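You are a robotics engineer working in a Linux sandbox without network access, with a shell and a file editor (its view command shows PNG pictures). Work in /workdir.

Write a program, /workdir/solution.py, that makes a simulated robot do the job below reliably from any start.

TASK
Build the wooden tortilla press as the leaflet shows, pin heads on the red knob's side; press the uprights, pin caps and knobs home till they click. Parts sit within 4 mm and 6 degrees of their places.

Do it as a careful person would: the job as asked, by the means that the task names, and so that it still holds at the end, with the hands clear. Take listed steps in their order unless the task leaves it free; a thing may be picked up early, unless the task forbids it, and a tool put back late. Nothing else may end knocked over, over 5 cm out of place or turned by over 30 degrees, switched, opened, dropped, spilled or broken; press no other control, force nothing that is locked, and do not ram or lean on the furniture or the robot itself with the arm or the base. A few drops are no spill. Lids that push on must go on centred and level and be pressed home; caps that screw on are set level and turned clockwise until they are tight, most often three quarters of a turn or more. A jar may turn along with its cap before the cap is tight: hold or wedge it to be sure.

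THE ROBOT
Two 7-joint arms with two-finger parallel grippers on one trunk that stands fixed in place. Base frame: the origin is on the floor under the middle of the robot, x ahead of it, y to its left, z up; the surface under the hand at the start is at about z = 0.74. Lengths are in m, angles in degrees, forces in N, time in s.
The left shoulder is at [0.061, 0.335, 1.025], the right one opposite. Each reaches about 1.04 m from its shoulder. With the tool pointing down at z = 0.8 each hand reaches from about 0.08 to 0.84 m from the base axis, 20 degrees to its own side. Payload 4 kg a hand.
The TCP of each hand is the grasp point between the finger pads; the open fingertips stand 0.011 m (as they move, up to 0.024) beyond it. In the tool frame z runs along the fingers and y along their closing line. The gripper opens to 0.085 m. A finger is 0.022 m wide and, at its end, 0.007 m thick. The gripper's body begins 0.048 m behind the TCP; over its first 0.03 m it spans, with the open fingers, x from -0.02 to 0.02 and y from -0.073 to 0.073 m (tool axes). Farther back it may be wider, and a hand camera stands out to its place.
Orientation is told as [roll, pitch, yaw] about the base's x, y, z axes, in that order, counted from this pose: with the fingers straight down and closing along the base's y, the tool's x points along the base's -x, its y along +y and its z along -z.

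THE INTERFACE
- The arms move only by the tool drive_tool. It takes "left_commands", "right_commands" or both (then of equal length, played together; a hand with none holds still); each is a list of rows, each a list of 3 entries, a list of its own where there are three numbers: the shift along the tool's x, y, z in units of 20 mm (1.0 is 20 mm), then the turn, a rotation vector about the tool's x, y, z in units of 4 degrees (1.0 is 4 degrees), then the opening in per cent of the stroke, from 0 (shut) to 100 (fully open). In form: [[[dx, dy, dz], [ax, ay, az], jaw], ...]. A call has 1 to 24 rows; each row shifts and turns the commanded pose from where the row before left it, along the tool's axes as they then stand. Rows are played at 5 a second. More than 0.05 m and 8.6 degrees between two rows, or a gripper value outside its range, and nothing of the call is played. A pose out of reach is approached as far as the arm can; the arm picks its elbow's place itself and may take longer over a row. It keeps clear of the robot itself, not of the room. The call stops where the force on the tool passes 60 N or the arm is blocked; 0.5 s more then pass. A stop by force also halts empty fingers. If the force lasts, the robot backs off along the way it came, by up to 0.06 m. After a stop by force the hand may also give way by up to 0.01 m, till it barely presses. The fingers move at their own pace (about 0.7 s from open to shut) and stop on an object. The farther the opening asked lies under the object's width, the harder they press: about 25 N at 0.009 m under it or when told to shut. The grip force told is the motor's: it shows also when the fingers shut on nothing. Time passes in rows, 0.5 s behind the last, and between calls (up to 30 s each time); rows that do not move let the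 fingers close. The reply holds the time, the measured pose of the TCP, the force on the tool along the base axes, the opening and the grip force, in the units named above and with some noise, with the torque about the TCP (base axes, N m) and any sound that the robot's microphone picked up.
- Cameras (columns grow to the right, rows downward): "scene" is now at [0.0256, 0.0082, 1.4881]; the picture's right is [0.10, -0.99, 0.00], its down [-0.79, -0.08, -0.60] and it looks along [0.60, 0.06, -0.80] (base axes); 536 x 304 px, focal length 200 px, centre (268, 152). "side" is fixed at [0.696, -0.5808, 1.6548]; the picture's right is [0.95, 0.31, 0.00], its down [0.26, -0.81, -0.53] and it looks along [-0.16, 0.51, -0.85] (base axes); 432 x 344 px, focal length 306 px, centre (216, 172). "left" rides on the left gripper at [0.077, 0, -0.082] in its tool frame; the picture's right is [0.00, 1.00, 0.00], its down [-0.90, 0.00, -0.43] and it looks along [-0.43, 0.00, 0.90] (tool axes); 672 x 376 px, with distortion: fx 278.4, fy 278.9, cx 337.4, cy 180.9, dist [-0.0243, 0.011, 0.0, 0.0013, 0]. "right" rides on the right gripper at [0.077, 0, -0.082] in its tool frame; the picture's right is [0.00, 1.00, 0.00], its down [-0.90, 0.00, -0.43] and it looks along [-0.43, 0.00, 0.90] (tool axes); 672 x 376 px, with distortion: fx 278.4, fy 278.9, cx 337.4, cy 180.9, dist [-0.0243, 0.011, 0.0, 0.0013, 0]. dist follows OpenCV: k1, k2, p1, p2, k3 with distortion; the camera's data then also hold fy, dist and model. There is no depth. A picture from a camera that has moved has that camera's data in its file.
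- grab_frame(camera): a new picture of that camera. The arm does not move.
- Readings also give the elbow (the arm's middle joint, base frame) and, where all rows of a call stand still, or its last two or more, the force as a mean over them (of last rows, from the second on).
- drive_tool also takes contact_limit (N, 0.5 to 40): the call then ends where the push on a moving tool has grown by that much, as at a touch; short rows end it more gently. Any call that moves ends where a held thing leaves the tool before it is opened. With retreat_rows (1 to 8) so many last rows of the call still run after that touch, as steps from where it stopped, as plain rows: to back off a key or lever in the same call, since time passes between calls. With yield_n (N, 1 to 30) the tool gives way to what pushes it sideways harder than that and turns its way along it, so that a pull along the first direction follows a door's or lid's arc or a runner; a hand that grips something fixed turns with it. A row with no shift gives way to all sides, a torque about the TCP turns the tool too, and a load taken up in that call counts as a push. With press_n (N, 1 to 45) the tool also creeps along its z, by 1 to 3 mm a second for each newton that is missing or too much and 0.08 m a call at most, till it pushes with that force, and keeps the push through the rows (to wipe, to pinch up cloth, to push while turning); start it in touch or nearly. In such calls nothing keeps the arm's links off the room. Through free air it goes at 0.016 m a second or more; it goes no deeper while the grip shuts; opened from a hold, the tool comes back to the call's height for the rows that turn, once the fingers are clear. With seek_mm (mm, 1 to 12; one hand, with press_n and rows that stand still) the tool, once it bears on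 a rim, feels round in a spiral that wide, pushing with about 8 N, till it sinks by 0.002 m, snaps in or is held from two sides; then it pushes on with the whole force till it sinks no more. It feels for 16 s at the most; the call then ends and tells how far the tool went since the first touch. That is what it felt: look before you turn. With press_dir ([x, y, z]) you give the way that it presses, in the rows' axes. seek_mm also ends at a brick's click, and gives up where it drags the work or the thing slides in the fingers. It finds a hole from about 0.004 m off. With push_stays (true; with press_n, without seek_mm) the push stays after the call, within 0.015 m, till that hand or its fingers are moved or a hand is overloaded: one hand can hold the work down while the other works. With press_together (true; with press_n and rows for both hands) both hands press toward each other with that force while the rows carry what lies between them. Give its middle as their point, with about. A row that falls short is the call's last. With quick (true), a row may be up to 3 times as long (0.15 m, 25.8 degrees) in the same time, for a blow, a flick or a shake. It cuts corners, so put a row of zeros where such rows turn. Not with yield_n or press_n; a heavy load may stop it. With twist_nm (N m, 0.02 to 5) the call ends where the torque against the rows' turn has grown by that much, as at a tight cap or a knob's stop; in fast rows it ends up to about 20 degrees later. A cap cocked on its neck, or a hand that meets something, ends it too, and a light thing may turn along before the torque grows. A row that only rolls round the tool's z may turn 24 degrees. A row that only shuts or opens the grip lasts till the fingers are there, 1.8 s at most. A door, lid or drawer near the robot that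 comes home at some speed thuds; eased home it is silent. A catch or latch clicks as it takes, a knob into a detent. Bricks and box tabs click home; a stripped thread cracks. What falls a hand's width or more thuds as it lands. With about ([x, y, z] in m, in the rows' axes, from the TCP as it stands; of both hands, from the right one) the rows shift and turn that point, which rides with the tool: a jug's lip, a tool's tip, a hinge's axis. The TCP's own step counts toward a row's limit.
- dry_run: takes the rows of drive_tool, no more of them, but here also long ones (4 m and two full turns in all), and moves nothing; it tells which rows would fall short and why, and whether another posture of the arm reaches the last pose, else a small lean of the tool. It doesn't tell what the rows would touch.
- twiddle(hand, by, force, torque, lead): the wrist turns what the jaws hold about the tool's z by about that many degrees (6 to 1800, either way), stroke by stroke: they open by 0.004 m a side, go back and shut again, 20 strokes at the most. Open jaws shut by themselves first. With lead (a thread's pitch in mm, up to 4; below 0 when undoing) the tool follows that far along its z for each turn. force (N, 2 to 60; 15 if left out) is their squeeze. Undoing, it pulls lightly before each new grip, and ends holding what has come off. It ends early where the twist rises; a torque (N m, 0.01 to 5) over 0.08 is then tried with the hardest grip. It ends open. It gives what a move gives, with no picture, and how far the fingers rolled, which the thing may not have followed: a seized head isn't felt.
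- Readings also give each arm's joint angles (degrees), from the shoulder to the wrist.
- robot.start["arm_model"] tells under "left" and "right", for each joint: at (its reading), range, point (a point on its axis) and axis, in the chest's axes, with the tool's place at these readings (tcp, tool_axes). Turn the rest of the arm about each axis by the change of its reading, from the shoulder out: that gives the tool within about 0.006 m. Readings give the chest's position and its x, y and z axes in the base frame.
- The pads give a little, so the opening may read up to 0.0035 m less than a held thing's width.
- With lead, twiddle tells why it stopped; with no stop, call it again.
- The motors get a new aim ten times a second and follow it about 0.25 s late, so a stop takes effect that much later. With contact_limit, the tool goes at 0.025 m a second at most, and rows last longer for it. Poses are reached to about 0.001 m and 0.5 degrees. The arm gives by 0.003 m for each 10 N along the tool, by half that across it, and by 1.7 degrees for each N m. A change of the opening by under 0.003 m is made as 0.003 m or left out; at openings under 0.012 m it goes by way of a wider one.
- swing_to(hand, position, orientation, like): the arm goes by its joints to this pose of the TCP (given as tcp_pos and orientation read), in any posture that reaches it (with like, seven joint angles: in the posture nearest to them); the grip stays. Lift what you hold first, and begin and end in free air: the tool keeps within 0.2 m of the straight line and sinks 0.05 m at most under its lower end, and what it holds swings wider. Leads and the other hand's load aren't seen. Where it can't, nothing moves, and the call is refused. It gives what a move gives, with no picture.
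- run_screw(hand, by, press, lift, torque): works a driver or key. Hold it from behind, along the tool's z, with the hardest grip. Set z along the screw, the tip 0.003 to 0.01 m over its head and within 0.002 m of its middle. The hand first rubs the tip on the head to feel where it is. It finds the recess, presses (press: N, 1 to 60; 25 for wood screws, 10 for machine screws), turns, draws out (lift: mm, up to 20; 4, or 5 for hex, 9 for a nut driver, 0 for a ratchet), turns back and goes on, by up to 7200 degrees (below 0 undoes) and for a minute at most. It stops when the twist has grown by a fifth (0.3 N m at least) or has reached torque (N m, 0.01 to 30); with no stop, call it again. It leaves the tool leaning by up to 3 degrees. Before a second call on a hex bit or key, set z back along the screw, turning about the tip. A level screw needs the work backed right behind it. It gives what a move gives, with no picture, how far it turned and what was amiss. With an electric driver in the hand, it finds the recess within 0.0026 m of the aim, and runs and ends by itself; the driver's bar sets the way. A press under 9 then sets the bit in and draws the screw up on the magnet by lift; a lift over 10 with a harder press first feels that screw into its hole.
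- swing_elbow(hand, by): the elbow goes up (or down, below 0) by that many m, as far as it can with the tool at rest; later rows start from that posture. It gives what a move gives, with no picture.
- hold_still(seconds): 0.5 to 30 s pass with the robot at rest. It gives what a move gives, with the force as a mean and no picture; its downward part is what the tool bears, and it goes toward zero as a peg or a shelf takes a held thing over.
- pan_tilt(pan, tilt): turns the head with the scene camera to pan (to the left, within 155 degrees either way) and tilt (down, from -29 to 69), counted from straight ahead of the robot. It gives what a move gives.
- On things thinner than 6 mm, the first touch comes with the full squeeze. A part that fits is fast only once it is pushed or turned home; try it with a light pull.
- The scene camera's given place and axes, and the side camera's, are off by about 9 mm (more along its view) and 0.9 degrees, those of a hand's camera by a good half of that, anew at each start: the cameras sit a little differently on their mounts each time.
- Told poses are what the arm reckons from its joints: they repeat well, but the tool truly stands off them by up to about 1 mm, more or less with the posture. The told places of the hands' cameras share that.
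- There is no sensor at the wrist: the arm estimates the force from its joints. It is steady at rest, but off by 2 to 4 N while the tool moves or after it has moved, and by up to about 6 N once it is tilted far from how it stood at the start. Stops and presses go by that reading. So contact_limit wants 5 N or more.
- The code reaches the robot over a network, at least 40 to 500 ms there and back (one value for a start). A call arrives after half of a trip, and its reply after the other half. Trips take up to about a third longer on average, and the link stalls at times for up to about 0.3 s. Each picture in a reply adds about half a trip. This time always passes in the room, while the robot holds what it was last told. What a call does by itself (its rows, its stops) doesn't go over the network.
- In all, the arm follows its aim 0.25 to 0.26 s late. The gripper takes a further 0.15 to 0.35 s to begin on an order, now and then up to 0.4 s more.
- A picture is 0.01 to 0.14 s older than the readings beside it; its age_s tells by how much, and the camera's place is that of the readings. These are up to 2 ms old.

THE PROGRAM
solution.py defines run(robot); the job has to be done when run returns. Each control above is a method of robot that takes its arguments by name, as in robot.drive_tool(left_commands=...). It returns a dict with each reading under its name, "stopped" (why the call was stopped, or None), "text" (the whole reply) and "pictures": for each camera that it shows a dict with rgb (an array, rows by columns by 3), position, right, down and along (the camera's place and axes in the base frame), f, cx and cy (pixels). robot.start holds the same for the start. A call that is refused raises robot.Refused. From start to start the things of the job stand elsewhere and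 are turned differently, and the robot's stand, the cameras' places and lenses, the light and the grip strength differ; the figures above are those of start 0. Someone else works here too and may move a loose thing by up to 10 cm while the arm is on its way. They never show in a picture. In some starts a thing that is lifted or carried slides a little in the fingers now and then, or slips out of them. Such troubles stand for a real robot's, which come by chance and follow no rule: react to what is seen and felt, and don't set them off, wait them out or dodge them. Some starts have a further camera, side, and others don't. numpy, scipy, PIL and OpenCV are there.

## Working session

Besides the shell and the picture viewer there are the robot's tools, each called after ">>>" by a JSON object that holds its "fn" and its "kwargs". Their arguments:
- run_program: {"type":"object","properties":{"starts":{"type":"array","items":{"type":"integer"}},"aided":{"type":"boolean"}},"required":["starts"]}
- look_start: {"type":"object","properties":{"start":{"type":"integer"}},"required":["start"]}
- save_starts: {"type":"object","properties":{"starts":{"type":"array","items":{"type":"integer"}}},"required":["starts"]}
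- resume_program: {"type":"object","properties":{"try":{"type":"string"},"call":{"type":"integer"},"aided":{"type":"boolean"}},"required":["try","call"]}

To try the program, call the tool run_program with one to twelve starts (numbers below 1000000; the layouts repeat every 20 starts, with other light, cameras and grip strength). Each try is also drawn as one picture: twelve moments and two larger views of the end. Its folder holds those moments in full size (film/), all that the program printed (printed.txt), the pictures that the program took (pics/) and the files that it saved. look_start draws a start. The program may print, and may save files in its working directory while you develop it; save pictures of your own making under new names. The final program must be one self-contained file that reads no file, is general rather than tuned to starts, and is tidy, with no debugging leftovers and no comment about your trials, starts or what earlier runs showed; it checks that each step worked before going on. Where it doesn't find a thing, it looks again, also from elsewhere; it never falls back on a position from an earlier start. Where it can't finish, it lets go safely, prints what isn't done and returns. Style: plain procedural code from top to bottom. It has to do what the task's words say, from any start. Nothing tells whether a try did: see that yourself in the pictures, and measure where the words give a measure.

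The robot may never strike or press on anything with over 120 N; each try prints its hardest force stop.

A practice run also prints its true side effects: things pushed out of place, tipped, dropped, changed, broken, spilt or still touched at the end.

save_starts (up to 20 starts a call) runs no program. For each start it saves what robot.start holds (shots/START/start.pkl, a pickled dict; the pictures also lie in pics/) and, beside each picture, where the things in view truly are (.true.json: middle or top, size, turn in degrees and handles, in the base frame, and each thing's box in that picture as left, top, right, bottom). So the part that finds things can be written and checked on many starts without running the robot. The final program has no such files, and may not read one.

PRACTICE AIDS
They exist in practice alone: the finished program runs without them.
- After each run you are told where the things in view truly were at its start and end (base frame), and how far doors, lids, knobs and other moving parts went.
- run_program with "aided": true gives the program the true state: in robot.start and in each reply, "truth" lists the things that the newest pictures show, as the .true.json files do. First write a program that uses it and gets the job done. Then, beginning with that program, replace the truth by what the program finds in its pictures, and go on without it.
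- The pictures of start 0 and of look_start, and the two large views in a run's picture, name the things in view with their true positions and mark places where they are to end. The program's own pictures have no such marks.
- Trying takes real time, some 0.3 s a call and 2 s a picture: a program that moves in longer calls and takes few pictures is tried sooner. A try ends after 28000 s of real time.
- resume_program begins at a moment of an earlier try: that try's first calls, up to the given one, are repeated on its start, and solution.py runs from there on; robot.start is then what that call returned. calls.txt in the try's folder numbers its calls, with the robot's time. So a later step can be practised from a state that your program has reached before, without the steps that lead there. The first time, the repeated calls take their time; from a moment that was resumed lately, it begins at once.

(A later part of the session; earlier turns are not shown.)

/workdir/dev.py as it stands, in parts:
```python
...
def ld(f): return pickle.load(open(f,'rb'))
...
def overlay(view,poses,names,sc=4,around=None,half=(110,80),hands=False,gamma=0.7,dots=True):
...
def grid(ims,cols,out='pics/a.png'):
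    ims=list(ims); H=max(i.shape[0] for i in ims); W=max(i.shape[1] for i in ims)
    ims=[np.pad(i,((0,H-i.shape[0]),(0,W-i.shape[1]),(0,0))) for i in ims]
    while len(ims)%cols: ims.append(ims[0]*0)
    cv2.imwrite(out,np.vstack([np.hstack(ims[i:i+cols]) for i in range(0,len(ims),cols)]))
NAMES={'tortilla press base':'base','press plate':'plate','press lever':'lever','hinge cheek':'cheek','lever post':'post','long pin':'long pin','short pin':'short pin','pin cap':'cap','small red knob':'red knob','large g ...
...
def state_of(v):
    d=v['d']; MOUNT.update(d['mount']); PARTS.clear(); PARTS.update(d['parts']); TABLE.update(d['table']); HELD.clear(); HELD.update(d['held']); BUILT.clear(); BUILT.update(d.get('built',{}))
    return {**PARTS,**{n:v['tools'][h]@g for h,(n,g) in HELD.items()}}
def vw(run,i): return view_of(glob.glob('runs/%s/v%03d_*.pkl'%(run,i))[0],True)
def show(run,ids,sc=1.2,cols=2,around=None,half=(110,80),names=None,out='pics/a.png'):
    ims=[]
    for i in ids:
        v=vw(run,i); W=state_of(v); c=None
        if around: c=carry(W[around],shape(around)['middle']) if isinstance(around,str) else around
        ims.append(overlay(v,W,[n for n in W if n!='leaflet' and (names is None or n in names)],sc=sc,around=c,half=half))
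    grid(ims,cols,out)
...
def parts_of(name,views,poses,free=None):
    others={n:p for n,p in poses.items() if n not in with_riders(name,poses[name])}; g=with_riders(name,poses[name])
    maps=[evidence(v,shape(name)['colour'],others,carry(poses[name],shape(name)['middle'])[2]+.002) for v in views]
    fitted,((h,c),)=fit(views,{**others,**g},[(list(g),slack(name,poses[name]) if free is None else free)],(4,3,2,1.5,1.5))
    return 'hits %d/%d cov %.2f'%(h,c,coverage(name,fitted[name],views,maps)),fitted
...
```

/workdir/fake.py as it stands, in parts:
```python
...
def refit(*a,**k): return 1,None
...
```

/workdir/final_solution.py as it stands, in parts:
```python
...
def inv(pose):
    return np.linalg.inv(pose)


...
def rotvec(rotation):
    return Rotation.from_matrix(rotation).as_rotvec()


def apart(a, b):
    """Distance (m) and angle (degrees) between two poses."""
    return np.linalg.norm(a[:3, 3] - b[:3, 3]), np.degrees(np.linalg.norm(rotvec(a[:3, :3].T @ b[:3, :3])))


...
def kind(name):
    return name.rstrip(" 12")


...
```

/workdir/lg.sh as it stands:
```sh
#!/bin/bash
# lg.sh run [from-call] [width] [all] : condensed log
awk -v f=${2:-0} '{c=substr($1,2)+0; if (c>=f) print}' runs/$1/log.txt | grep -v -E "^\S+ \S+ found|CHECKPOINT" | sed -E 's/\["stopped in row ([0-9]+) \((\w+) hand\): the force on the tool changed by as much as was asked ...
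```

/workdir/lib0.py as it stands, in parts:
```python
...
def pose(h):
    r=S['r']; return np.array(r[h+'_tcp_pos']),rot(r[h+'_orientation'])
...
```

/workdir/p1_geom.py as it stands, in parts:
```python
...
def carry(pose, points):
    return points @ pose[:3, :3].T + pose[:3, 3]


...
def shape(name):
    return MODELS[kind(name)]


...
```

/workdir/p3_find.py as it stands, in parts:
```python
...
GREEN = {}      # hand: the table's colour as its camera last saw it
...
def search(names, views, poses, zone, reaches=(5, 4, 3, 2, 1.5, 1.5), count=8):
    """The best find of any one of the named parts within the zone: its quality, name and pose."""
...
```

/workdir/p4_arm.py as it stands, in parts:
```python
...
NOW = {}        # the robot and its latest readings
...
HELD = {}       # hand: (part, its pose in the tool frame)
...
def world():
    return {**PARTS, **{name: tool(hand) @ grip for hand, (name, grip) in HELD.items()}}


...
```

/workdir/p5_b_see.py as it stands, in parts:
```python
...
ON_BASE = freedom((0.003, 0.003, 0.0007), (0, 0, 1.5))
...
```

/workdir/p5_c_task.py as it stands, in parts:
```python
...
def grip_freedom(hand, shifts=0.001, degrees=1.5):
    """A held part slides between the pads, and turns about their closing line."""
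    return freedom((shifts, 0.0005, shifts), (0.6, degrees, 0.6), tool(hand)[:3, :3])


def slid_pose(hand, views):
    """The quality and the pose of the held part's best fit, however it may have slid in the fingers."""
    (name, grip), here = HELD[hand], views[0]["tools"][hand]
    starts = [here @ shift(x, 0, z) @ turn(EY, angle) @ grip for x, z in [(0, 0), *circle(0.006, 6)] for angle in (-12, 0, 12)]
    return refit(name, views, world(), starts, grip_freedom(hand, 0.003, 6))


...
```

```bash
cd /workdir && ./lg.sh 033_start68 395 200 1 | sed -n 1,30p; echo ...;  ./lg.sh 033_start68 535 200 1 | sed -n 1,75p
```

```text
[396 581s/77] confirm red knob 0.8074 [0.4 0. ]
[396 581s/77] sight 60 red knob err [-0.4 0.9 -0.1] tilt 0/0 
[404 592s/77] shut 0.0273 26.9 [0. -0.1 -0.2]
[407 594s/77] grip red knob 0.7236 [-0.3 0.2 0.1] [0. 0.1 0. ]
[407 594s/77] sight 61 red knob err [-0.2 0.7 -0.8] tilt 0/1
[407 594s/77] bring red knob 0.093 0.036 30
[411 599s/78] grip red knob 0.7449 [-0.2 0.2 -0.3] [0. -0. 0.]
[411 599s/78] confirm base 0.7129 [1.3 0.1]
[411 599s/78] sight 62 base err [-0.4 0.4 -0.3] tilt 0/0 red knob err [-1.8 1.1 -1. ] tilt 0/13
[419 607s/78] grip red knob 0.5795 [0.1 0. -0.1] [0. -0.1 0. ]
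[419 607s/78] sight 63 red knob err [-1.6 1.4 -1.7] tilt 0/13
[419 607s/79] confirm base 0.7501 [0.3 0. ]
[419 607s/79] confirm plate 0.6046 [0.2 0. ]
[421 611s/79] {'contact_limit': 7} [touch 2]
[421 611s/79] felt [0.1 -0.3 13. ] [-0.1 0.1] [-0.2 0.8 1.4]
[431 625s/81] across red knob 0.5007 [48. 90. 316. 470.] [3.8 0.1 0.1] [0.1 -13.7 -0. ] [0.4 0. ] 65
[431 625s/81] now [4.7 -1.2 19.7] [-13.2 3.7] plate err [-1.4 1.3 -0.2] tilt 0/0 red knob err [-1.7 2.8 -0.7] tilt 13/13
[435 631s/81] {'contact_limit': 7} [touch 3]
[435 631s/81] felt [0.2 0.5 14.8] [0. -0.] [0.1 1. -0.7]
[436 633s/81] pressed [-0.4 0.4 14.5] [0.3 0. ] [-2.3 1.9 10. ]
[440 638s/81] {'contact_limit': 7} [touch 3]
[440 638s/81] felt [2.2 -1.5 14.4] [0.2 -0.1] [0.1 -0.2 1.2]
[441 640s/81] pressed [2.5 -1.5 14.2] [0. 0.] [-1.6 0.8 10.3]
[445 645s/81] {'contact_limit': 7} [touch 2]
[445 645s/81] felt [-3.7 3.2 13.1] [-0.1 -0.2] [0. 0.6 1. ]
[446 647s/81] pressed [-3.2 2.1 12.9] [0. 0.] [-1.9 3.2 9.8]
[450 652s/81] {'contact_limit': 7} [touch 2]
[450 652s/81] felt [0.7 -2.5 13.3] [-0.3 0.1] [0.5 0.8 0.5]
[451 654s/81] pressed [0.2 -2.5 13.2] [0. 0.1] [-1.5 1.9 9.8]
[455 658s/81] {'contact_limit': 7} [touch 3]
...
[539 790s/90] shut 0.036 26.7 [-0.5 -0.7 2.9]
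[542 792s/90] grip post 2 0.7383 [-1. 0.2 0.8] [0.1 -0.1 -0.1]
[542 792s/90] sight 77 post 2 err [-0.4 0.7 0.7] tilt 89/90
[546 797s/90] grip post 2 0.2539 [0.4 0.2 0.6] [0. 0.1 -0.1]
[546 797s/90] grip again post 2 0.7655 [-0.9 0.1 5.4] [0. 2.4 0.1]
[555 815s/92] grip across post 2 0.7738 [-0.8 0.2 5. ] [0.2 2.5 0.1] 79
[560 822s/92] confirm post 2 0.8162 [0.8 0. ]
[560 822s/92] sight 80 post 2 err [0.8 0.2 0. ] tilt 89/90 
[560 822s/92] take post 2 left cost 0.9519 lean 45 45 open 0.05 False
[568 840s/95] confirm post 2 0.7283 [1. 0.1]
[568 840s/95] sight 81 post 2 err [-0.2 0.5 -0. ] tilt 89/90 
[576 851s/95] shut 0.036 26.8 [0.7 1.1 0.7]
[579 853s/96] grip post 2 0.7595 [0.6 0.2 1.2] [0. -1.5 -0. ]
[579 853s/96] sight 82 post 2 err [-0.9 0.2 -1. ] tilt 88/90
[579 853s/96] bring post 2 0.2707 0.044 44
[584 862s/96] grip post 2 0.3685 [0.4 0.1 0.3] [0.1 0.3 -0. ]
[584 862s/97] grip again post 2 0.6842 [4.1 0.2 0.6] [0.1 -0.7 -0.1]
[591 877s/98] grip across post 2 0.7445 [1.4 0.1 2.5] [0.3 2.5 0.3] 84
[591 877s/98] confirm base 0.6116 [1.1 0. ]
[591 877s/98] sight 83 base err [1.1 0.1 -1. ] tilt 0/0 post 2 err [-0.1 0.2 0.2] tilt 2/3
[597 883s/99] grip post 2 0.593 [0. 0.1 -0.1] [0.1 0. -0.1]
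[597 883s/99] sight 85 post 2 err [-0.1 0.2 0.2] tilt 0/0
[597 883s/99] confirm base 0.5151 [0.8 0. ]
[601 889s/99] {'contact_limit': 7} [touch 3]
[601 889s/99] felt [-0.9 -0.5 18.7] [0.3 0.3] [-0.4 -0.5 2.2]
[611 904s/101] across post 2 0.8409 [253. 291. 568. 833.] [-0.8 0. 0.3] [0.3 0.7 0.1] [0.4 0.1] 87
[611 904s/101] now [-0.8 -0.3 23.2] [-0.6 0.1] base err [1.2 -0.4 -0. ] tilt 0/0 post 2 err [-0. 0.1 0.2] tilt 0/0
[615 910s/101] {'contact_limit': 7} [touch 3]
[615 910s/101] felt [-0.3 0.5 17.6] [-0. -0.3] [-0.5 1.3 0.2]
[616 912s/101] pressed [-0.9 -0.7 18. ] [0.3 0.1] [-2.9 1.8 8.6]
[620 917s/101] {'contact_limit': 7} [touch 3]
[620 917s/101] felt [-1.1 -0.7 20.9] [0.1 0.1] [-1.5 0.4 1.1]
[621 919s/101] pressed [-2. -0.8 21.1] [0.5 0.1] [-4. 1.2 9.8]
[625 923s/101] {'contact_limit': 7} [touch 3]
[625 923s/101] felt [1.4 0.7 20.2] [-0.1 -0.2] [0. 0.7 1.2]
[626 926s/101] pressed [0.7 0.5 20.1] [0.3 -0.4] [-0.4 0.2 10.3]
[630 930s/101] {'contact_limit': 7} [touch 3]
[630 930s/101] felt [-0.6 2.2 20. ] [0.1 -0.3] [-0.2 0.6 0.2]
[631 932s/101] pressed [-1.2 2.2 20. ] [0.7 -0.2] [-0.8 0.3 10.1]
[635 937s/101] {'contact_limit': 7} [touch 3]
[635 937s/101] felt [0.6 -3. 19.5] [-0. 0.4] [-0.7 -1. 0.9]
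[636 939s/101] pressed [0.8 -3.3 19.5] [-0. 0.3] [-5.8 0.3 9.9]
[640 944s/101] {'contact_limit': 7} [touch 3]
[640 944s/101] felt [-2. 1.5 19.3] [-0.1 -0.2] [0. 0. 1.3]
[641 946s/101] pressed [-2.6 1.4 19.3] [0.2 -0.3] [-1.9 0.8 8.9]
[645 951s/101] {'contact_limit': 7} [touch 3]
[645 951s/101] felt [5.2 -2.3 19.2] [-0.4 0.2] [-1.4 1.4 0.6]
[646 953s/101] pressed [3.8 -2.5 19.1] [-0. 0.3] [-2.5 1.1 9.1]
[650 957s/101] {'contact_limit': 7} [touch 3]
[650 957s/101] felt [0.7 1.1 18.8] [-0.4 -0.2] [0.5 0.4 2.2]
[651 974s/101] {'press_n': 10, 'seek_mm': 4} ['the left tool went since the first touch: [-0.0028, 0.0002, -0.0029]']
[651 974s/101] pressed [0.6 3.5 16.4] [0.2 0.5] [2.5 0.2 9. ]
[653 975s/102] base check post 2 0.6931
[657 980s/102] TROUBLE the post 2 doesn't go into its place
[673 997s/104] confirm base 0.7567 [1.5 0. ]
[673 997s/104] confirm plate 0.7043 [0.7 0.1]
[679 1008s/105] grip post 2 0.6852 [-1.3 -0. -0.6] [-0.4 0.7 0.5]
[684 1014s/105] confirm post 2 0.7283 [1.5 0.2]
[684 1014s/105] sight 94 post 2 err [0.5 -0.1 -0.1] tilt 90/90 
[703 1044s/106] swing_to {'hand': 'right'} []
[715 1054s/108] confirm base 0.7528 [0.3 0.1]
[715 1054s/108] confirm plate 0.6725 [0.6 0.1]
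[715 1054s/109] confirm block 0.9129 [0.8 0.1]
[715 1054s/109] confirm board 0.8202 [0.2 0. ]
[715 1054s/109] confirm lever 0.8661 [0.9 0.4]
[715 1054s/109] confirm short pin 0.7499 [0.6 0.6]
[715 1054s/109] confirm cap 2 0.7081 [0.8 1. ]
[715 1054s/109] confirm green knob 0.6559 [0.2 0.5]
[735 1083s/113] make out post 2 [0.4658 0.3999 0.7558] [0.79 0.78 0.77 0.77 0.77 0.76]
[735 1083s/113] hunted post 2 0.7856 post 2 err [0.5 -0.5 0. ] tilt 90/90
[735 1083s/113] STEP 7 post
[735 1083s/113] take post 2 left cost 0.846 lean 45 45 open 0.05 False
[740 1099s/119] confirm post 2 0.6821 [1.7 0. ]
[740 1099s/119] sight 105 post 2 err [-1.3 -0.6 -0.1] tilt 90/90 
[748 1110s/119] shut 0.036 27.2 [1.4 0.4 1.1]
```

```bash
cd /workdir && grep -n "^TENON\|TENON =" p1_geom.py; cat > q.py <<'EOF'
exec(open('dev.py').read())
run='033_start68'
GREEN.update(ld(sorted(glob.glob('runs/%s/ck*.pkl'%run))[0])['GREEN'])
show(run,[85,86,87,88],sc=3,cols=2,around='post 2',half=(120,90))
for i in (85,86,87,88):
    v=vw(run,i); W=state_of(v)
    for t in v['d']['r'].get('truth',[]):
        if t['name'] in('lever post','tortilla press base'): print(i,t['name'],t['centre'],t['yaw'],t['tilt'])
    for n in ('post 2','base'): print('   est',n,carry(W[n],shape(n)['middle']),np.degrees(np.arctan2(W[n][1,0],W[n][0,0])))
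EOF
python3 q.py
```

```text
152:TENON = 0.018
85 tortilla press base [0.505, 0.041, 0.756] 97.0 0
85 lever post [0.613, 0.076, 0.824] 97.0 0
85 lever post [0.617, 0.033, 0.802] -83.0 0
   est post 2 [0.613  0.0761 0.8242] -82.98832627100869
   est base [0.5061 0.0411 0.755 ] 96.99805256302584
86 tortilla press base [0.505, 0.041, 0.756] 97.0 0
86 lever post [0.613, 0.075, 0.825] 97.0 0
86 lever post [0.617, 0.033, 0.802] -83.0 0
   est post 2 [0.6129 0.0752 0.8255] -83.16485781857686
   est base [0.5062 0.0405 0.7556] 97.03922650608172
87 tortilla press base [0.505, 0.041, 0.756] 97.0 0
87 lever post [0.613, 0.075, 0.825] 97.0 0
87 lever post [0.617, 0.033, 0.802] -83.0 0
   est post 2 [0.613  0.0754 0.8253] -83.17086488725857
   est base [0.5062 0.0405 0.7556] 97.03922650608172
88 tortilla press base [0.505, 0.041, 0.756] 97.0 0
88 lever post [0.609, 0.079, 0.82] 99.0 5
88 lever post [0.617, 0.033, 0.802] -83.0 0
   est post 2 [0.6089 0.0765 0.8184] -82.05478400815272
   est base [0.5062 0.0406 0.756 ] 97.17588792041103
```

View /workdir/pics/a.png

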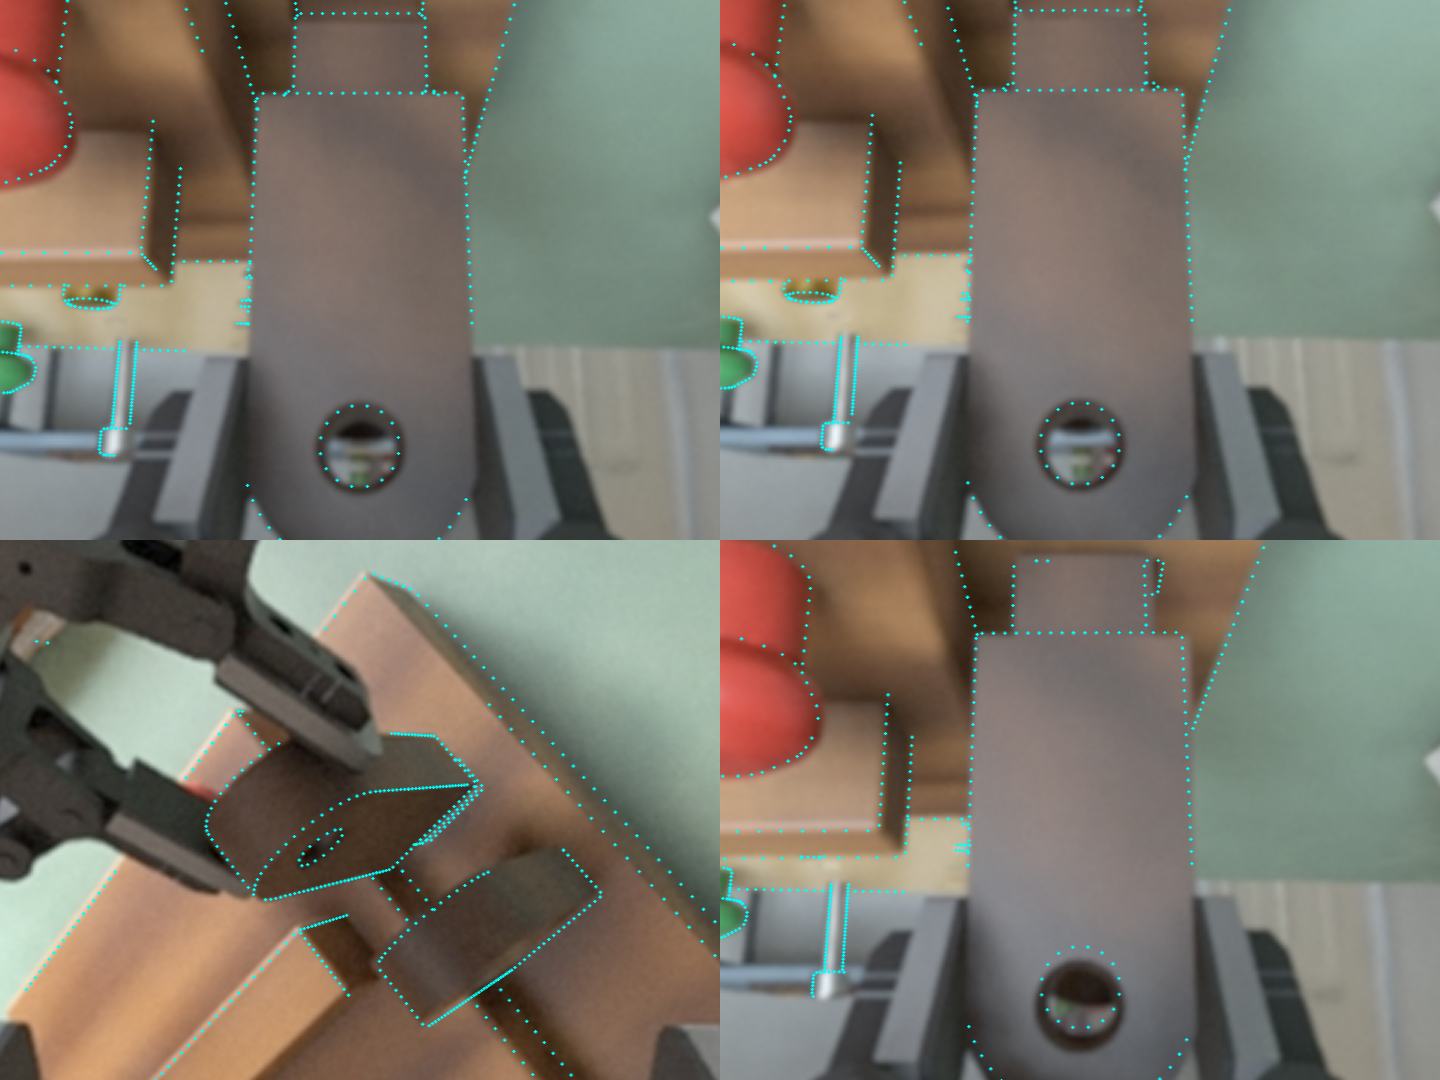

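```bash
cd /workdir && cat > t62.py <<'EOF'
import glob,re,collections,numpy as np
Q=collections.defaultdict(list)
for f in sorted(glob.glob('runs/03[23]*/log.txt')+glob.glob('runs/026*/log.txt')):
    L=open(f).read().split('\n')
    for k,l in enumerate(L):
        m=re.search(r'\] grip (?!again|across)([a-z ]+?)( [12])? (0\.\d+|0\.0) ',l)
        if m:
            q=float(m.group(3)); Q[m.group(1)].append(q)
            if q<0.3: print(f[5:16],re.sub(' +',' ',l)[:60],'|',' | '.join(re.sub(' +',' ',x.split('] ',1)[-1])[:95] for x in L[k+1:k+5] if re.search(r'\] (grip a|sight)',x)))
for k,v in Q.items(): print(k,len(v),np.percentile(v,[0,2,10,50]).round(2))
EOF
python3 t62.py
```

```text
026_start37 [840 1265s/119] grip cap 1 0.2782 [-0.2 0.1 -0.1] [0. 0.3 0. | grip again cap 1 0.4038 [-4.8 0.2 4.5] [0.1 0.8 0.1] 2.1718 | sight 114 base err [-1.3 2.1 0.7] tilt 0/0 cap 1 err [0.1 0.6 0.9] tilt 89/89
032_start52 [508 934s/76] grip red knob 0.0 [-0.2 0.1 0.1] [-0. -0.1 0.  | sight 75 base err [ 0.8 -0.5 0.2] tilt 0/0 red knob err [ 0.2 0.1 -0.4] tilt 0/0 | sight 76 red knob err [ 0.3 -0.5 -0. ] tilt 0/0
032_start58 [127 218s/50] grip cheek 1 0.2576 [ 0.3 -0.2 0.1] [ 0. -0.1  | grip again cheek 1 0.6784 [ 1.4 -0.1 4.1] [-0.3 -4.4 0. ] | grip across cheek 1 0.7873 [ 1.3 -0.1 4.3] [-0.3 -4.7 0. ] 23 | sight 22 base err [-0.6 1.8 -0. ] tilt 0/0 cheek 1 err [-0.5 0.6 -1.4] tilt 4/4
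033_start60 [425 661s/76] grip cap 1 0.2632 [-0.1 0. 0.1] [ 0. 0.2 -0. ] | grip again cap 1 0.5947 [-1.8 0. 1.2] [ 0. 5.1 -0. ] | grip across cap 1 0.7107 [-2.4 0. 0.9] [-0. 9.9 0. ] 70 | sight 69 cap 1 err [ 0.9 0.9 -1.5] tilt 10/0
033_start60 [490 751s/83] grip red knob 0.2518 [0.1 0.2 0.3] [ 0.2 -0.1  | sight 78 red knob err [ 0.6 -0.8 0.7] tilt 0/0
033_start64 [430 616s/71] grip post 2 0.2727 [0. 0. 0.] [0. 0. 0.] | grip again post 2 0.484 [-1.9 0. 5.3] [ 0. 9.9 -0. ] | grip across post 2 0.4205 [0.5 0.1 6.3] [-0.2 -8.3 0.1] 64 | sight 63 post 2 err [ 2.2 0.3 13.8] tilt 8/8
033_start65 [465 718s/79] grip red knob 0.2915 [-0.8 0.1 -0.2] [ 0.1 0.3 | sight 71 red knob err [ 0.5 -0.2 -0.2] tilt 0/0 
033_start66 [228 376s/56] grip plate 0.2654 [ 0.4 -0.1 0.6] [ 0.1 -0. -0 | grip again plate 0.7505 [-2. -0.3 6.3] [-0.1 2.7 -0.3] | grip across plate 0.5288 [-1.2 0.2 4.3] [ 0.6 1.9 -0.2] 37 | sight 36 plate err [-0.7 -0.7 0.8] tilt 2/3
033_start66 [379 603s/72] grip cap 1 0.1636 [-0. -0.1 0. ] [-0. 0.1 -0.  | sight 58 cap 1 err [-3.6 -2.4 -3.9] tilt 89/137
033_start68 [546 797s/90] grip post 2 0.2539 [0.4 0.2 0.6] [ 0. 0.1 -0.1 | grip again post 2 0.7655 [-0.9 0.1 5.4] [0. 2.4 0.1] | grip across post 2 0.7738 [-0.8 0.2 5. ] [0.2 2.5 0.1] 79 | sight 80 post 2 err [0.8 0.2 0. ] tilt 89/90 
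033_start75 [472 732s/75] grip post 1 0.2706 [-0.4 -0.1 -0.6] [-0.1 1.4  | grip again post 1 0.5071 [-2.6 -0. 2.3] [ 0. 6.4 -0. ] | grip across post 1 0.5972 [-2.6 -0.1 2.3] [-0.1 6.9 -0.1] 73 | sight 74 post 1 err [-1. 0.2 0. ] tilt 89/90 
cheek 218 [0.26 0.41 0.55 0.67]
plate 75 [0.27 0.36 0.63 0.72]
long pin 77 [0.43 0.51 0.57 0.72]
cap 191 [0.16 0.31 0.41 0.62]
red knob 79 [0.   0.27 0.46 0.71]
post 218 [0.25 0.34 0.58 0.73]
lever 72 [0.37 0.45 0.62 0.8 ]
short pin 78 [0.43 0.46 0.56 0.71]
green knob 76 [0.3  0.39 0.46 0.71]
```

```bash
cd /workdir && cat > q.py <<'EOF'
exec(open('dev.py').read())
ims=[]
def gc(here,grip,pose):
    d=inv(here)@pose@inv(grip); return (d[:3,3]*1000).round(1), np.degrees(rotvec(d[:3,:3])).round(1)
for run,i in (('033_start66',54),('033_start60',69),('033_start66',133)):
    GREEN.update(ld(sorted(glob.glob('runs/%s/ck*.pkl'%run))[0])['GREEN'])
    a=vw(run,i+1); v=vw(run,i); hand=v['hand']
    W=state_of(v); NOW.update(v['d']['r']); name,grip=HELD[hand]; here=v['tools'][hand]
    q0,p0=refit(name,[v,a],world(),[here@grip],grip_freedom(hand))
    q1,p1=refit(name,[v,a],world(),[here@grip],grip_freedom(hand,0.003,6))
    q2,p2=slid_pose(hand,[v,a])
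    print(run,name,i,'%.2f'%q0,*gc(here,grip,p0),'| %.2f'%q1,*gc(here,grip,p1),'| %.2f'%q2,*gc(here,grip,p2))
    for p in (p0,p2):
        for u in (v,a): ims.append(overlay(u,{**W,name:p},[name],sc=4,around=carry(p0,shape(name)['middle']),half=(50,42)))
grid(ims,4)
EOF
python3 q.py
```

```text
033_start66 cap 1 54 0.57 [ 0.1 -0.  -0.3] [-0.   0.2 -0. ] | 0.55 [ 0.2 -0.  -0.2] [-0.  -0.1 -0. ] | 0.57 [-2.5 -0.  -4.9] [-0.  13.9 -0. ]
033_start60 cap 1 69 0.60 [ 0.2  0.  -0.4] [ 0.   0.3 -0. ] | 0.68 [-0.9  0.   0. ] [-0.   4.4  0. ] | 0.71 [-2.4  0.   0.9] [-0.   9.9  0. ]
033_start66 cap 1 133 0.70 [ 0.  -0.3  0.1] [ 0.  -0.2 -0. ] | 0.71 [ 0.2 -0.3  0.1] [-0.  -1.1 -0. ] | 0.71 [-0.8  0.   1. ] [-0.   5.8 -0. ]
```

View /workdir/pics/a.png

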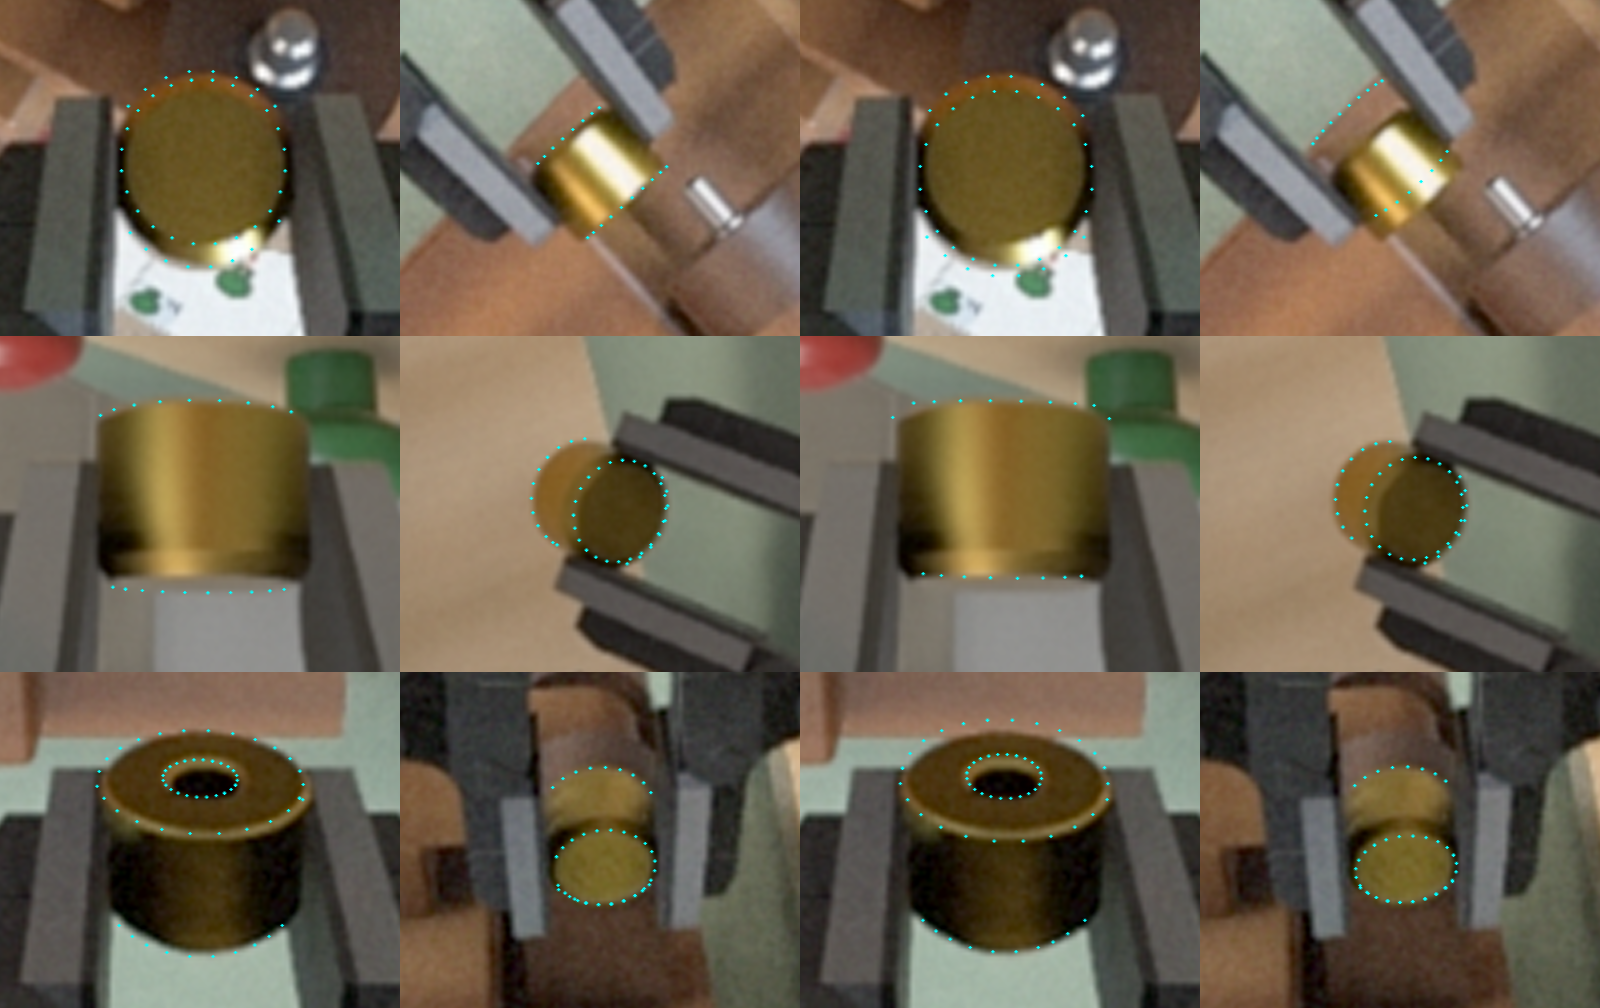

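```bash
cd /workdir && cat > t61.py <<'EOF'
exec(open('dev.py').read())
import re
def gc(here,grip,pose):
    d=inv(here)@pose@inv(grip); return (d[:3,3]*1000).round(1), np.degrees(rotvec(d[:3,:3])).round(1)
def err(name,p,v):
    m=carry(p,shape(name)['middle']); c=[t for t in v['d']['r']['truth'] if NAMES.get(t['name'])==kind(name)]
    if not c: return np.nan,np.nan
    t=min(c,key=lambda t:np.linalg.norm(m-t['centre'])); tl=np.degrees(np.arccos(np.clip(p[2,2],-1,1)))
    return np.linalg.norm(m-t['centre'])*1000, abs(tl-t['tilt'])
R=[]
for f in sorted(glob.glob('runs/03[23]*/log.txt')):
    L=open(f).read().split('\n')
    for k,l in enumerate(L):
        if re.search(r'\] (grip )?across ',l):
            run=f.split('/')[1]; i=int(l.split()[-1]); a=vw(run,i); v=vw(run,i-1); hand=v['hand']
            GREEN.update(ld(sorted(glob.glob('runs/%s/ck*.pkl'%run))[0])['GREEN'])
            W=state_of(v); NOW.update(v['d']['r']); name,grip=HELD[hand]; here=v['tools'][hand]
            q0,p0=refit(name,[v,a],world(),[here@grip],grip_freedom(hand))
            q2,p2=slid_pose(hand,[v,a])
            R.append((q2-q0,'%s %-10s %3d %s q %.2f %.2f  err %.1f/%.0f -> %.1f/%.0f  moved %.1f %.0f'%(run,name,i,'G' if 'grip' in l else 'A',q0,q2,*err(name,p0,v),*err(name,p2,v),np.linalg.norm(carry(p0,shape(name)['middle'])-carry(p2,shape(name)['middle']))*1000,apart(p0,p2)[1])))
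for d,s in sorted(R): print('%.2f'%d,s)
EOF
python3 t61.py
```

```text
-0.04 033_start61 short pin  106 G q 0.58 0.53  err 0.6/2 -> 1.6/4  moved 1.4 2
-0.01 033_start68 cheek 1     35 A q 0.59 0.59  err 2.2/2 -> 2.2/2  moved 0.0 0
-0.00 033_start62 post 2     133 A q 0.83 0.83  err 1.0/0 -> 1.1/0  moved 0.2 0
-0.00 033_start70 green knob 119 A q 0.60 0.59  err 1.2/7 -> 1.2/7  moved 0.0 0
-0.00 033_start69 cheek 1     25 A q 0.77 0.77  err 1.0/1 -> 1.0/0  moved 0.0 0
0.00 032_start53 green knob 113 A q 0.61 0.61  err 2.0/0 -> 2.0/0  moved 0.0 0
0.00 032_start54 red knob    57 A q 0.78 0.78  err 1.1/1 -> 1.1/1  moved 0.2 0
0.00 033_start60 cheek 2     50 A q 0.71 0.71  err 1.1/0 -> 1.1/0  moved 0.1 0
0.00 033_start68 post 2      87 A q 0.84 0.84  err 0.6/0 -> 0.6/0  moved 0.0 0
0.00 033_start61 post 1      92 A q 0.77 0.77  err 0.9/0 -> 0.9/0  moved 0.0 0
0.00 033_start66 cap 1       55 G q 0.57 0.57  err 0.7/0 -> 6.4/12  moved 5.8 14
0.00 033_start66 post 2     105 A q 0.75 0.75  err 1.8/0 -> 1.9/0  moved 0.2 0
0.00 033_start71 post 2      75 A q 0.79 0.79  err 0.8/0 -> 0.8/0  moved 0.1 0
0.01 033_start65 post 1     103 A q 0.85 0.85  err 0.3/1 -> 0.3/1  moved 0.0 0
0.01 033_start75 cheek 2     29 A q 0.76 0.77  err 0.6/0 -> 0.6/0  moved 0.0 0
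0.01 032_start56 cheek 2     42 A q 0.76 0.77  err 0.5/1 -> 0.6/1  moved 0.1 0
0.01 033_start64 red knob    59 A q 0.70 0.71  err 1.4/0 -> 1.5/0  moved 0.3 1
0.01 032_start52 post 1      98 A q 0.77 0.78  err 0.5/0 -> 0.8/1  moved 0.3 0
0.01 033_start66 cap 1      134 G q 0.70 0.71  err 0.8/0 -> 0.5/6  moved 0.8 6
0.01 033_start66 cap 1      132 G q 0.59 0.60  err 0.8/3 -> 1.3/0  moved 0.6 3
0.01 033_start61 cap 1       63 G q 0.63 0.64  err 0.6/0 -> 0.7/1  moved 0.1 0
0.01 033_start63 cheek 1     30 G q 0.66 0.67  err 1.3/0 -> 1.5/0  moved 0.2 0
0.01 033_start63 cheek 1     32 A q 0.64 0.65  err 1.6/2 -> 1.6/2  moved 0.1 0
0.01 033_start60 red knob    82 A q 0.67 0.68  err 1.0/1 -> 1.1/0  moved 0.1 1
0.02 033_start65 post 2      95 A q 0.77 0.78  err 0.7/1 -> 0.7/1  moved 0.2 0
0.02 033_start69 post 2      85 A q 0.80 0.82  err 0.2/0 -> 0.2/0  moved 0.1 0
0.02 033_start61 red knob    74 A q 0.56 0.59  err 1.9/1 -> 2.0/0  moved 0.2 0
0.03 033_start62 cheek 2     39 A q 0.57 0.60  err 1.7/1 -> 2.1/1  moved 0.5 1
0.03 033_start69 red knob    67 A q 0.78 0.81  err 0.7/0 -> 0.8/2  moved 0.3 2
0.03 032_start54 post 1      65 A q 0.81 0.84  err 2.2/1 -> 1.6/2  moved 2.5 2
0.04 032_start52 post 2      86 A q 0.71 0.75  err 0.7/1 -> 0.5/0  moved 0.3 0
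0.04 033_start66 plate       37 G q 0.49 0.53  err 2.2/1 -> 1.2/1  moved 1.2 1
0.05 032_start57 green knob 129 A q 0.72 0.76  err 1.5/0 -> 1.3/3  moved 0.3 3
0.05 033_start62 red knob    94 A q 0.74 0.78  err 2.9/0 -> 3.0/2  moved 0.1 2
0.05 032_start52 cheek 2     31 A q 0.74 0.79  err 0.7/0 -> 0.8/1  moved 0.6 1
0.05 033_start65 red knob    63 A q 0.54 0.59  err 1.1/1 -> 1.3/12  moved 0.7 13
0.06 032_start57 lever      105 G q 0.25 0.31  err 10.0/5 -> 0.8/6  moved 9.8 11
0.06 033_start65 cheek 1     33 A q 0.68 0.74  err 0.7/2 -> 0.7/0  moved 1.0 2
0.06 033_start66 plate       35 G q 0.53 0.59  err 1.6/1 -> 0.6/1  moved 1.2 0
0.08 032_start52 red knob    78 A q 0.64 0.72  err 0.4/0 -> 0.9/1  moved 0.8 1
0.08 032_start57 red knob    83 A q 0.59 0.67  err 0.7/0 -> 1.8/10  moved 1.7 10
0.08 033_start65 red knob    87 A q 0.62 0.70  err 0.7/1 -> 0.8/4  moved 1.0 6
0.08 032_start53 red knob    59 A q 0.60 0.69  err 0.8/0 -> 1.8/3  moved 1.6 3
0.09 033_start64 post 1     108 A q 0.72 0.81  err 1.1/0 -> 5.2/1  moved 4.2 1
0.10 033_start68 post 2      84 G q 0.65 0.74  err 2.3/0 -> 0.3/0  moved 2.0 0
0.10 032_start56 red knob    72 A q 0.53 0.63  err 0.8/0 -> 3.1/11  moved 2.9 12
0.11 033_start70 red knob    61 A q 0.58 0.68  err 1.2/1 -> 0.9/11  moved 1.5 12
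0.11 033_start60 cap 1       70 G q 0.60 0.71  err 0.5/0 -> 1.9/10  moved 1.6 10
0.12 032_start54 green knob 105 A q 0.51 0.63  err 4.2/0 -> 2.3/0  moved 4.0 2
0.12 033_start68 red knob    65 A q 0.38 0.50  err 2.7/13 -> 3.3/0  moved 1.7 14
0.13 032_start57 lever      103 G q 0.16 0.28  err 5.5/6 -> 1.4/6  moved 4.5 12
0.13 032_start53 post 2      71 A q 0.53 0.66  err 1.5/0 -> 1.0/1  moved 1.2 1
0.13 032_start58 post 1      68 A q 0.58 0.71  err 3.1/0 -> 2.2/1  moved 4.6 0
0.15 033_start60 plate       57 G q 0.48 0.63  err 1.6/1 -> 0.8/0  moved 2.2 1
0.18 033_start64 post 2      64 G q 0.24 0.42  err 19.5/8 -> 14.1/0  moved 5.5 8
0.22 033_start62 plate       45 G q 0.34 0.56  err 3.2/1 -> 0.4/0  moved 3.4 2
0.26 033_start64 post 2      68 A q 0.63 0.89  err 5.3/0 -> 1.0/0  moved 6.1 1
0.28 033_start75 post 1      73 G q 0.32 0.60  err 3.9/6 -> 1.2/0  moved 4.0 6
0.38 033_start61 short pin  104 G q 0.29 0.66  err 1.5/3 -> 2.6/4  moved 4.0 1
0.45 032_start58 cheek 1     23 G q 0.33 0.78  err 3.6/4 -> 1.6/1  moved 3.5 5
0.55 033_start68 post 2      79 G q 0.22 0.77  err 4.6/3 -> 0.7/1  moved 4.9 4
```

```bash
cd /workdir && ./lg.sh 033_start64 410 200 1 | sed -n 1,36p; echo; ./lg.sh 033_start61 800 200 1 | sed -n 1,24p;  echo; ./lg.sh 033_start71 560 200 1 | grep -B8 -A3 TROUBLE; ./lg.sh 033_start60 0 200 1 | grep -B8 -A1 "TROUBLE the cheek 2 isn"
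```

```text
[410 589s/67] {'press_n': 36} ['heard: snap']
[410 589s/67] pressed home [0.5 0.2 -1.9] [-0. -0.3] [-7.9 7.5 34.6]
[415 596s/68] confirm base 0.6824 [0.4 0.1]
[415 596s/68] sight 61 base err [1.2 1. -1.4] tilt 0/0 
[415 596s/68] confirm plate 0.6819 [0.3 0.1]
[415 596s/68] confirm red knob 0.793 [1.4 0.3]
[415 596s/68] sits red knob [1.2 -0.8 0.7] [-0.1 -0.3] red knob err [0.6 0.3 -1.6] tilt 0/0
[415 596s/68] STEP 6 post
[415 596s/70] take post 2 left cost 0.4405 lean 38 38 open 0.05 False
[420 604s/70] confirm post 2 0.8139 [0.8 0.7]
[420 604s/70] sight 62 post 2 err [1.1 0.2 0. ] tilt 0/0 
[427 614s/70] shut 0.036 42.1 [0.3 -1.1 0.5]
[430 616s/71] grip post 2 0.2727 [0. 0. 0.] [0. 0. 0.]
[430 616s/71] grip again post 2 0.484 [-1.9 0. 5.3] [0. 9.9 -0. ]
[437 628s/73] grip across post 2 0.4205 [0.5 0.1 6.3] [-0.2 -8.3 0.1] 64
[437 628s/73] sight 63 post 2 err [2.2 0.3 13.8] tilt 8/8
[437 628s/73] bring post 2 0.2625 0.044 46
[441 635s/73] grip post 2 0.5895 [-1.8 0.1 -0.9] [0. 1.8 0. ]
[441 635s/74] confirm base 0.748 [1.2 0.1]
[441 635s/74] sight 65 base err [1.9 0.6 -0.5] tilt 0/0 post 2 err [-0.7 -1.6 13.1] tilt 1/1
[449 644s/74] grip post 2 0.7236 [0.3 -0. 0.4] [-0.1 0.4 0.1]
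[449 644s/74] sight 66 post 2 err [-0.3 -0.2 8.4] tilt 0/1
[449 644s/74] confirm base 0.7695 [0.5 0. ]
[453 648s/74] {'contact_limit': 7} [touch 2]
[453 648s/74] felt [-0.1 2.1 23.7] [-0.2 -0.4] [-0.1 -0.8 2.3]
[459 660s/75] swing_to {'hand': 'right'} []
[465 670s/76] across post 2 0.8909 [182. 195. 547. 731.] [-2.6 -0.2 5.1] [-0.4 -0.4 0. ] [0.6 0. ] 68
[465 670s/76] now [-1. 1.9 21.5] [-0.6 -0.7] base err [1.2 1. 0.1] tilt 0/0 post 2 err [0.4 0.7 -0.3] tilt 0/1
[469 677s/76] felt [-0.4 -0.3 1.2] [0.1 -0.2] [0.3 -0.7 6.1]
[471 677s/77] base check post 2 0.8354
[472 680s/77] {'press_n': 36} ['heard: snap']
[472 680s/77] pressed home [-1. 0.5 -0.2] [0.7 -0.1] [-5.6 1.6 35.1]
[477 685s/77] confirm base 0.8394 [0.3 0. ]
[477 685s/77] sight 70 base err [1.5 0.9 0.1] tilt 0/0 
[477 685s/77] confirm post 2 0.8045 [0.6 0.2]
[477 685s/77] sits post 2 [0.3 -0.1 0.5] [-0.2 -0. ] post 2 err [0.6 0.8 0.6] tilt 0/0

[802 1381s/122] confirm green knob 0.788 [0.2 0. ]
[802 1381s/122] sight 119 green knob err [-0.1 -0.1 -0.2] tilt 0/0 
[808 1391s/122] shut 0.0408 23.8 [-0.5 1.7 2.2]
[811 1394s/122] grip green knob 0.5471 [-0.5 0.1 0.3] [-0. 1.5 0. ]
[811 1394s/122] sight 120 green knob err [-0.1 0.2 1. ] tilt 1/0
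[811 1394s/122] bring green knob 0.1725 0.05 40
[815 1400s/123] grip green knob 0.5753 [-0.2 -0. 0.2] [0.1 1.3 -0.1]
[815 1400s/123] confirm base 0.2437 [0.3 0.3]
[815 1400s/123] TROUBLE the base isn't where it was
[820 1416s/124] swing_to {'hand': 'right'} []
[832 1429s/125] confirm base 0.7458 [0.6 0.7]
[832 1429s/126] confirm lever 0.6364 [1.7 0.3]
[832 1429s/126] confirm plate 0.5619 [1.4 0.4]
[838 1442s/127] grip green knob 0.3029 [-0.2 0. 0.2] [-0. 0. 0.]
[839 1445s/127] {'contact_limit': 5} [touch 6]
[843 1450s/127] confirm green knob 0.746 [3.1 0.3]
[843 1450s/127] sight 126 green knob err [-0.1 0.2 -0.1] tilt 0/0 
[871 1488s/131] confirm base 0.7276 [0.3 0.1]
[871 1488s/131] confirm lever 0.6857 [0.8 0.1]
[871 1488s/132] confirm plate 0.7074 [0.9 0.5]
[871 1488s/132] confirm block 0.9483 [0.1 0. ]
[871 1488s/132] confirm board 0.8058 [0.1 0. ]
[888 1516s/136] make out green knob [0.572 -0.1494 0.786 ] [0.7 0.69 0.69 0.69 0.69 0.68]
[888 1516s/136] hunted green knob 0.7014 green knob err [0.1 0.6 -0.1] tilt 0/0

[660 956s/108] eased (([0.5, 4.3, -1.1]), ([0.3253, 0.1704, 0.8412])) (([0. , -4.5, -1.2]), ([0.3269, 0.0465, 0.8453]))
[668 965s/108] confirm base 0.672 [0.4 0.1]
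[668 965s/108] sight 99 base err [-0.3 0.5 -0.3] tilt 0/0 
[668 965s/108] confirm cap 2 0.6068 [1.9 0.3]
[668 965s/108] sits cap 2 [-1.8 -0.5 -0.2] [0.1 -0.2] cap 2 err [-0.7 -1. -1.2] tilt 89/90
[668 965s/108] STEP 11 green knob
[668 965s/109] take green knob left cost 0.219 lean 38 38 open 0.056 False
[675 978s/110] confirm green knob 0.0 [0.2 0. ]
[675 978s/110] TROUBLE the green knob isn't where it was
[694 1007s/111] swing_to {'hand': 'right'} []
[706 1018s/113] confirm base 0.7572 [0.3 0.2]
[706 1018s/114] confirm plate 0.5977 [1.3 0.9]
[133 224s/44] confirm red knob 0.821 [0.2 0.9]
[133 224s/44] confirm green knob 0.8192 [0.8 0.8]
[141 248s/44] swing_to {'hand': 'right'} []
[153 261s/47] make out cheek 2 [0.7227 -0.2418 0.752 ] [0.81 0.8 0.8 0.79 0.79 0.79]
[153 261s/47] hunted cheek 2 0.8062 cheek 2 err [0.5 0.3 0. ] tilt 90/90
[153 261s/47] STEP 0 cheek
[153 261s/47] take cheek 2 right cost 0.6043 lean 60 30 open 0.05 False
[158 268s/47] confirm cheek 2 0.0 [0. 0.]
[158 268s/47] TROUBLE the cheek 2 isn't where it was
[189 308s/49] confirm base 0.9879 [0.1 0. ]
```

```bash
cd /workdir && cat > t63.py <<'EOF'
import glob,re,collections,numpy as np
Q=collections.defaultdict(list)
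for f in sorted(glob.glob('runs/03[23]*/log.txt')+glob.glob('runs/026*/log.txt')):
    L=open(f).read().split('\n'); st='start'; tr=False
    for k,l in enumerate(L):
        m=re.search(r'\] STEP (\d+) (.*)',l)
        if m: st='%02d %s'%(int(m.group(1)),m.group(2)); tr=False
        if 'TROUBLE' in l: tr=True
        m=re.search(r'\] confirm base (0\.\d+) ',l)
        if m and not tr and st!='start':
            q=float(m.group(1)); Q[st].append(q)
            if q<0.42: print(f[5:16],st,re.sub(' +',' ',l)[:60],'|',re.sub(' +',' ',L[k+1])[:100])
for k,v in sorted(Q.items()): print(k,len(v),np.percentile(v,[0,2,10,50]).round(2))
EOF
python3 t63.py; cat > q.py <<'EOF'
exec(open('dev.py').read())
run='033_start61'
GREEN.update(ld(sorted(glob.glob('runs/%s/ck*.pkl'%run))[0])['GREEN'])
v=vw(run,121); W=state_of(v); print(parts_of('base',[v],W,ON_BASE)[0])
cv2.imwrite('pics/a.png',overlay(v,W,[n for n in W if n!='leaflet'],sc=2))
EOF
python3 q.py; grep -n "^def coverage" -B1 -A45 p3_find.py
```

```text
026_start34 03 long pin [253 362s/52] confirm base 0.2816 [0.5 0.6] | [253 362s/52] TROUBLE the base isn't where it was
026_start37 06 post [497 757s/81] confirm base 0.4035 [0.5 0. ] | [501 762s/81] drive_tool {'contact_limit': 7} ["stopped in row 4 (left hand): the force on the tool 
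033_start61 11 green knob [815 1400s/123] confirm base 0.2437 [0.3 0.3] | [815 1400s/123] TROUBLE the base isn't where it was
033_start66 04 cap [405 643s/74] confirm base 0.3217 [5.2 0.1] | [405 643s/74] sight 61 base err [-5.2 -6. 1.2] tilt 0/0 
00 cheek 100 [0.67 0.72 0.83 0.89]
01 cheek 77 [0.68 0.71 0.77 0.88]
02 plate 75 [0.49 0.6  0.65 0.75]
03 long pin 129 [0.28 0.45 0.58 0.7 ]
04 cap 107 [0.32 0.54 0.61 0.71]
05 red knob 81 [0.44 0.48 0.56 0.72]
06 post 80 [0.4  0.48 0.56 0.67]
07 post 74 [0.51 0.52 0.58 0.65]
08 lever 72 [0.48 0.5  0.57 0.67]
09 short pin 128 [0.43 0.47 0.55 0.73]
10 cap 96 [0.42 0.46 0.58 0.71]
11 green knob 73 [0.24 0.52 0.55 0.67]
hits 58/203 cov 0.90
219-
220:def coverage(name, pose, views, maps):
221-    """The mean evidence for the part's colour inside its outline."""
222-    total = np.zeros(2)
223-    for view, image in zip(views, maps):
224-        mask = np.zeros(image.shape[:2], np.uint8)
225-        for body in shape(name)["solids"]:
226-            paint(mask, view, carry(pose, body["corners"]), 1)
227-        total += image[mask > 0].sum(0)
228-    return total[0] / (total[1] + 30)
229-
230-
231-def slack(name, pose):
232-    """How far a part that was found by its colour may yet have to move."""
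233-    if name == "lever":
234-        return freedom((0.004, 0.005, 0.002), (1, 5, 2), pose[:3, :3])
235-    if name in FLOORED:
236-        return freedom((0.005, 0.005, 0), (0, 0, 3)) * (4 if name == "leaflet" else 1)
237-    if name == "plate":
238-        return freedom((0.005, 0.005, 0.001), (0.3, 0.3, 3))
239-    return freedom((0.004, 0.004, 0.001), (1.5, 1.5, 8))
240-
241-
242-def with_riders(name, pose):
243-    """The part's pose, and for the base those of all that is built on it."""
244-    return {name: pose, **{rider: pose @ seat for rider, seat in BUILT.items() if name == "base"}}
245-
246-
247-def overlaps(name, pose, poses):
248-    """Whether the part would lie within another one of the same material."""
249-    return any(np.mean(clearance(other, carry(inv(poses[other]) @ pose, shape(name)["at"])) < 0.001) > 0.5 for other in poses
250-               if other != name and shape(other)["colour"] == shape(name)["colour"] != "wood")
251-
252-
253-def judge(name, pose, views, maps, poses, reaches, free=None, likely=False):
254-    """Fits the part from this pose on; returns how well it then suits the pictures, its name and the pose.
255-    In a likely pose its colour counts for less, and that of steel, which mirrors what is around it, not at all."""
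256-    group = with_riders(name, pose)
257-    fitted, ((hits, count),) = fit(views, {**poses, **group}, [(list(group), slack(name, pose) if free is None else free)], reaches)
258-    quality = hits / max(count, 1) * hits / (hits + 10)
259-    if name != "leaflet" and not (likely and name in PIN_SHAFT):
260-        quality *= np.clip(0.4 + 0.4 * likely + 2 * coverage(name, fitted[name], views, maps), 0, 1)
261-    return quality * (not overlaps(name, fitted[name], poses)), name, fitted[name]
262-
263-
264-def search(names, views, poses, zone, reaches=(5, 4, 3, 2, 1.5, 1.5), count=8):
265-    """The best find of any one of the named parts within the zone: its quality, name and pose."""
```

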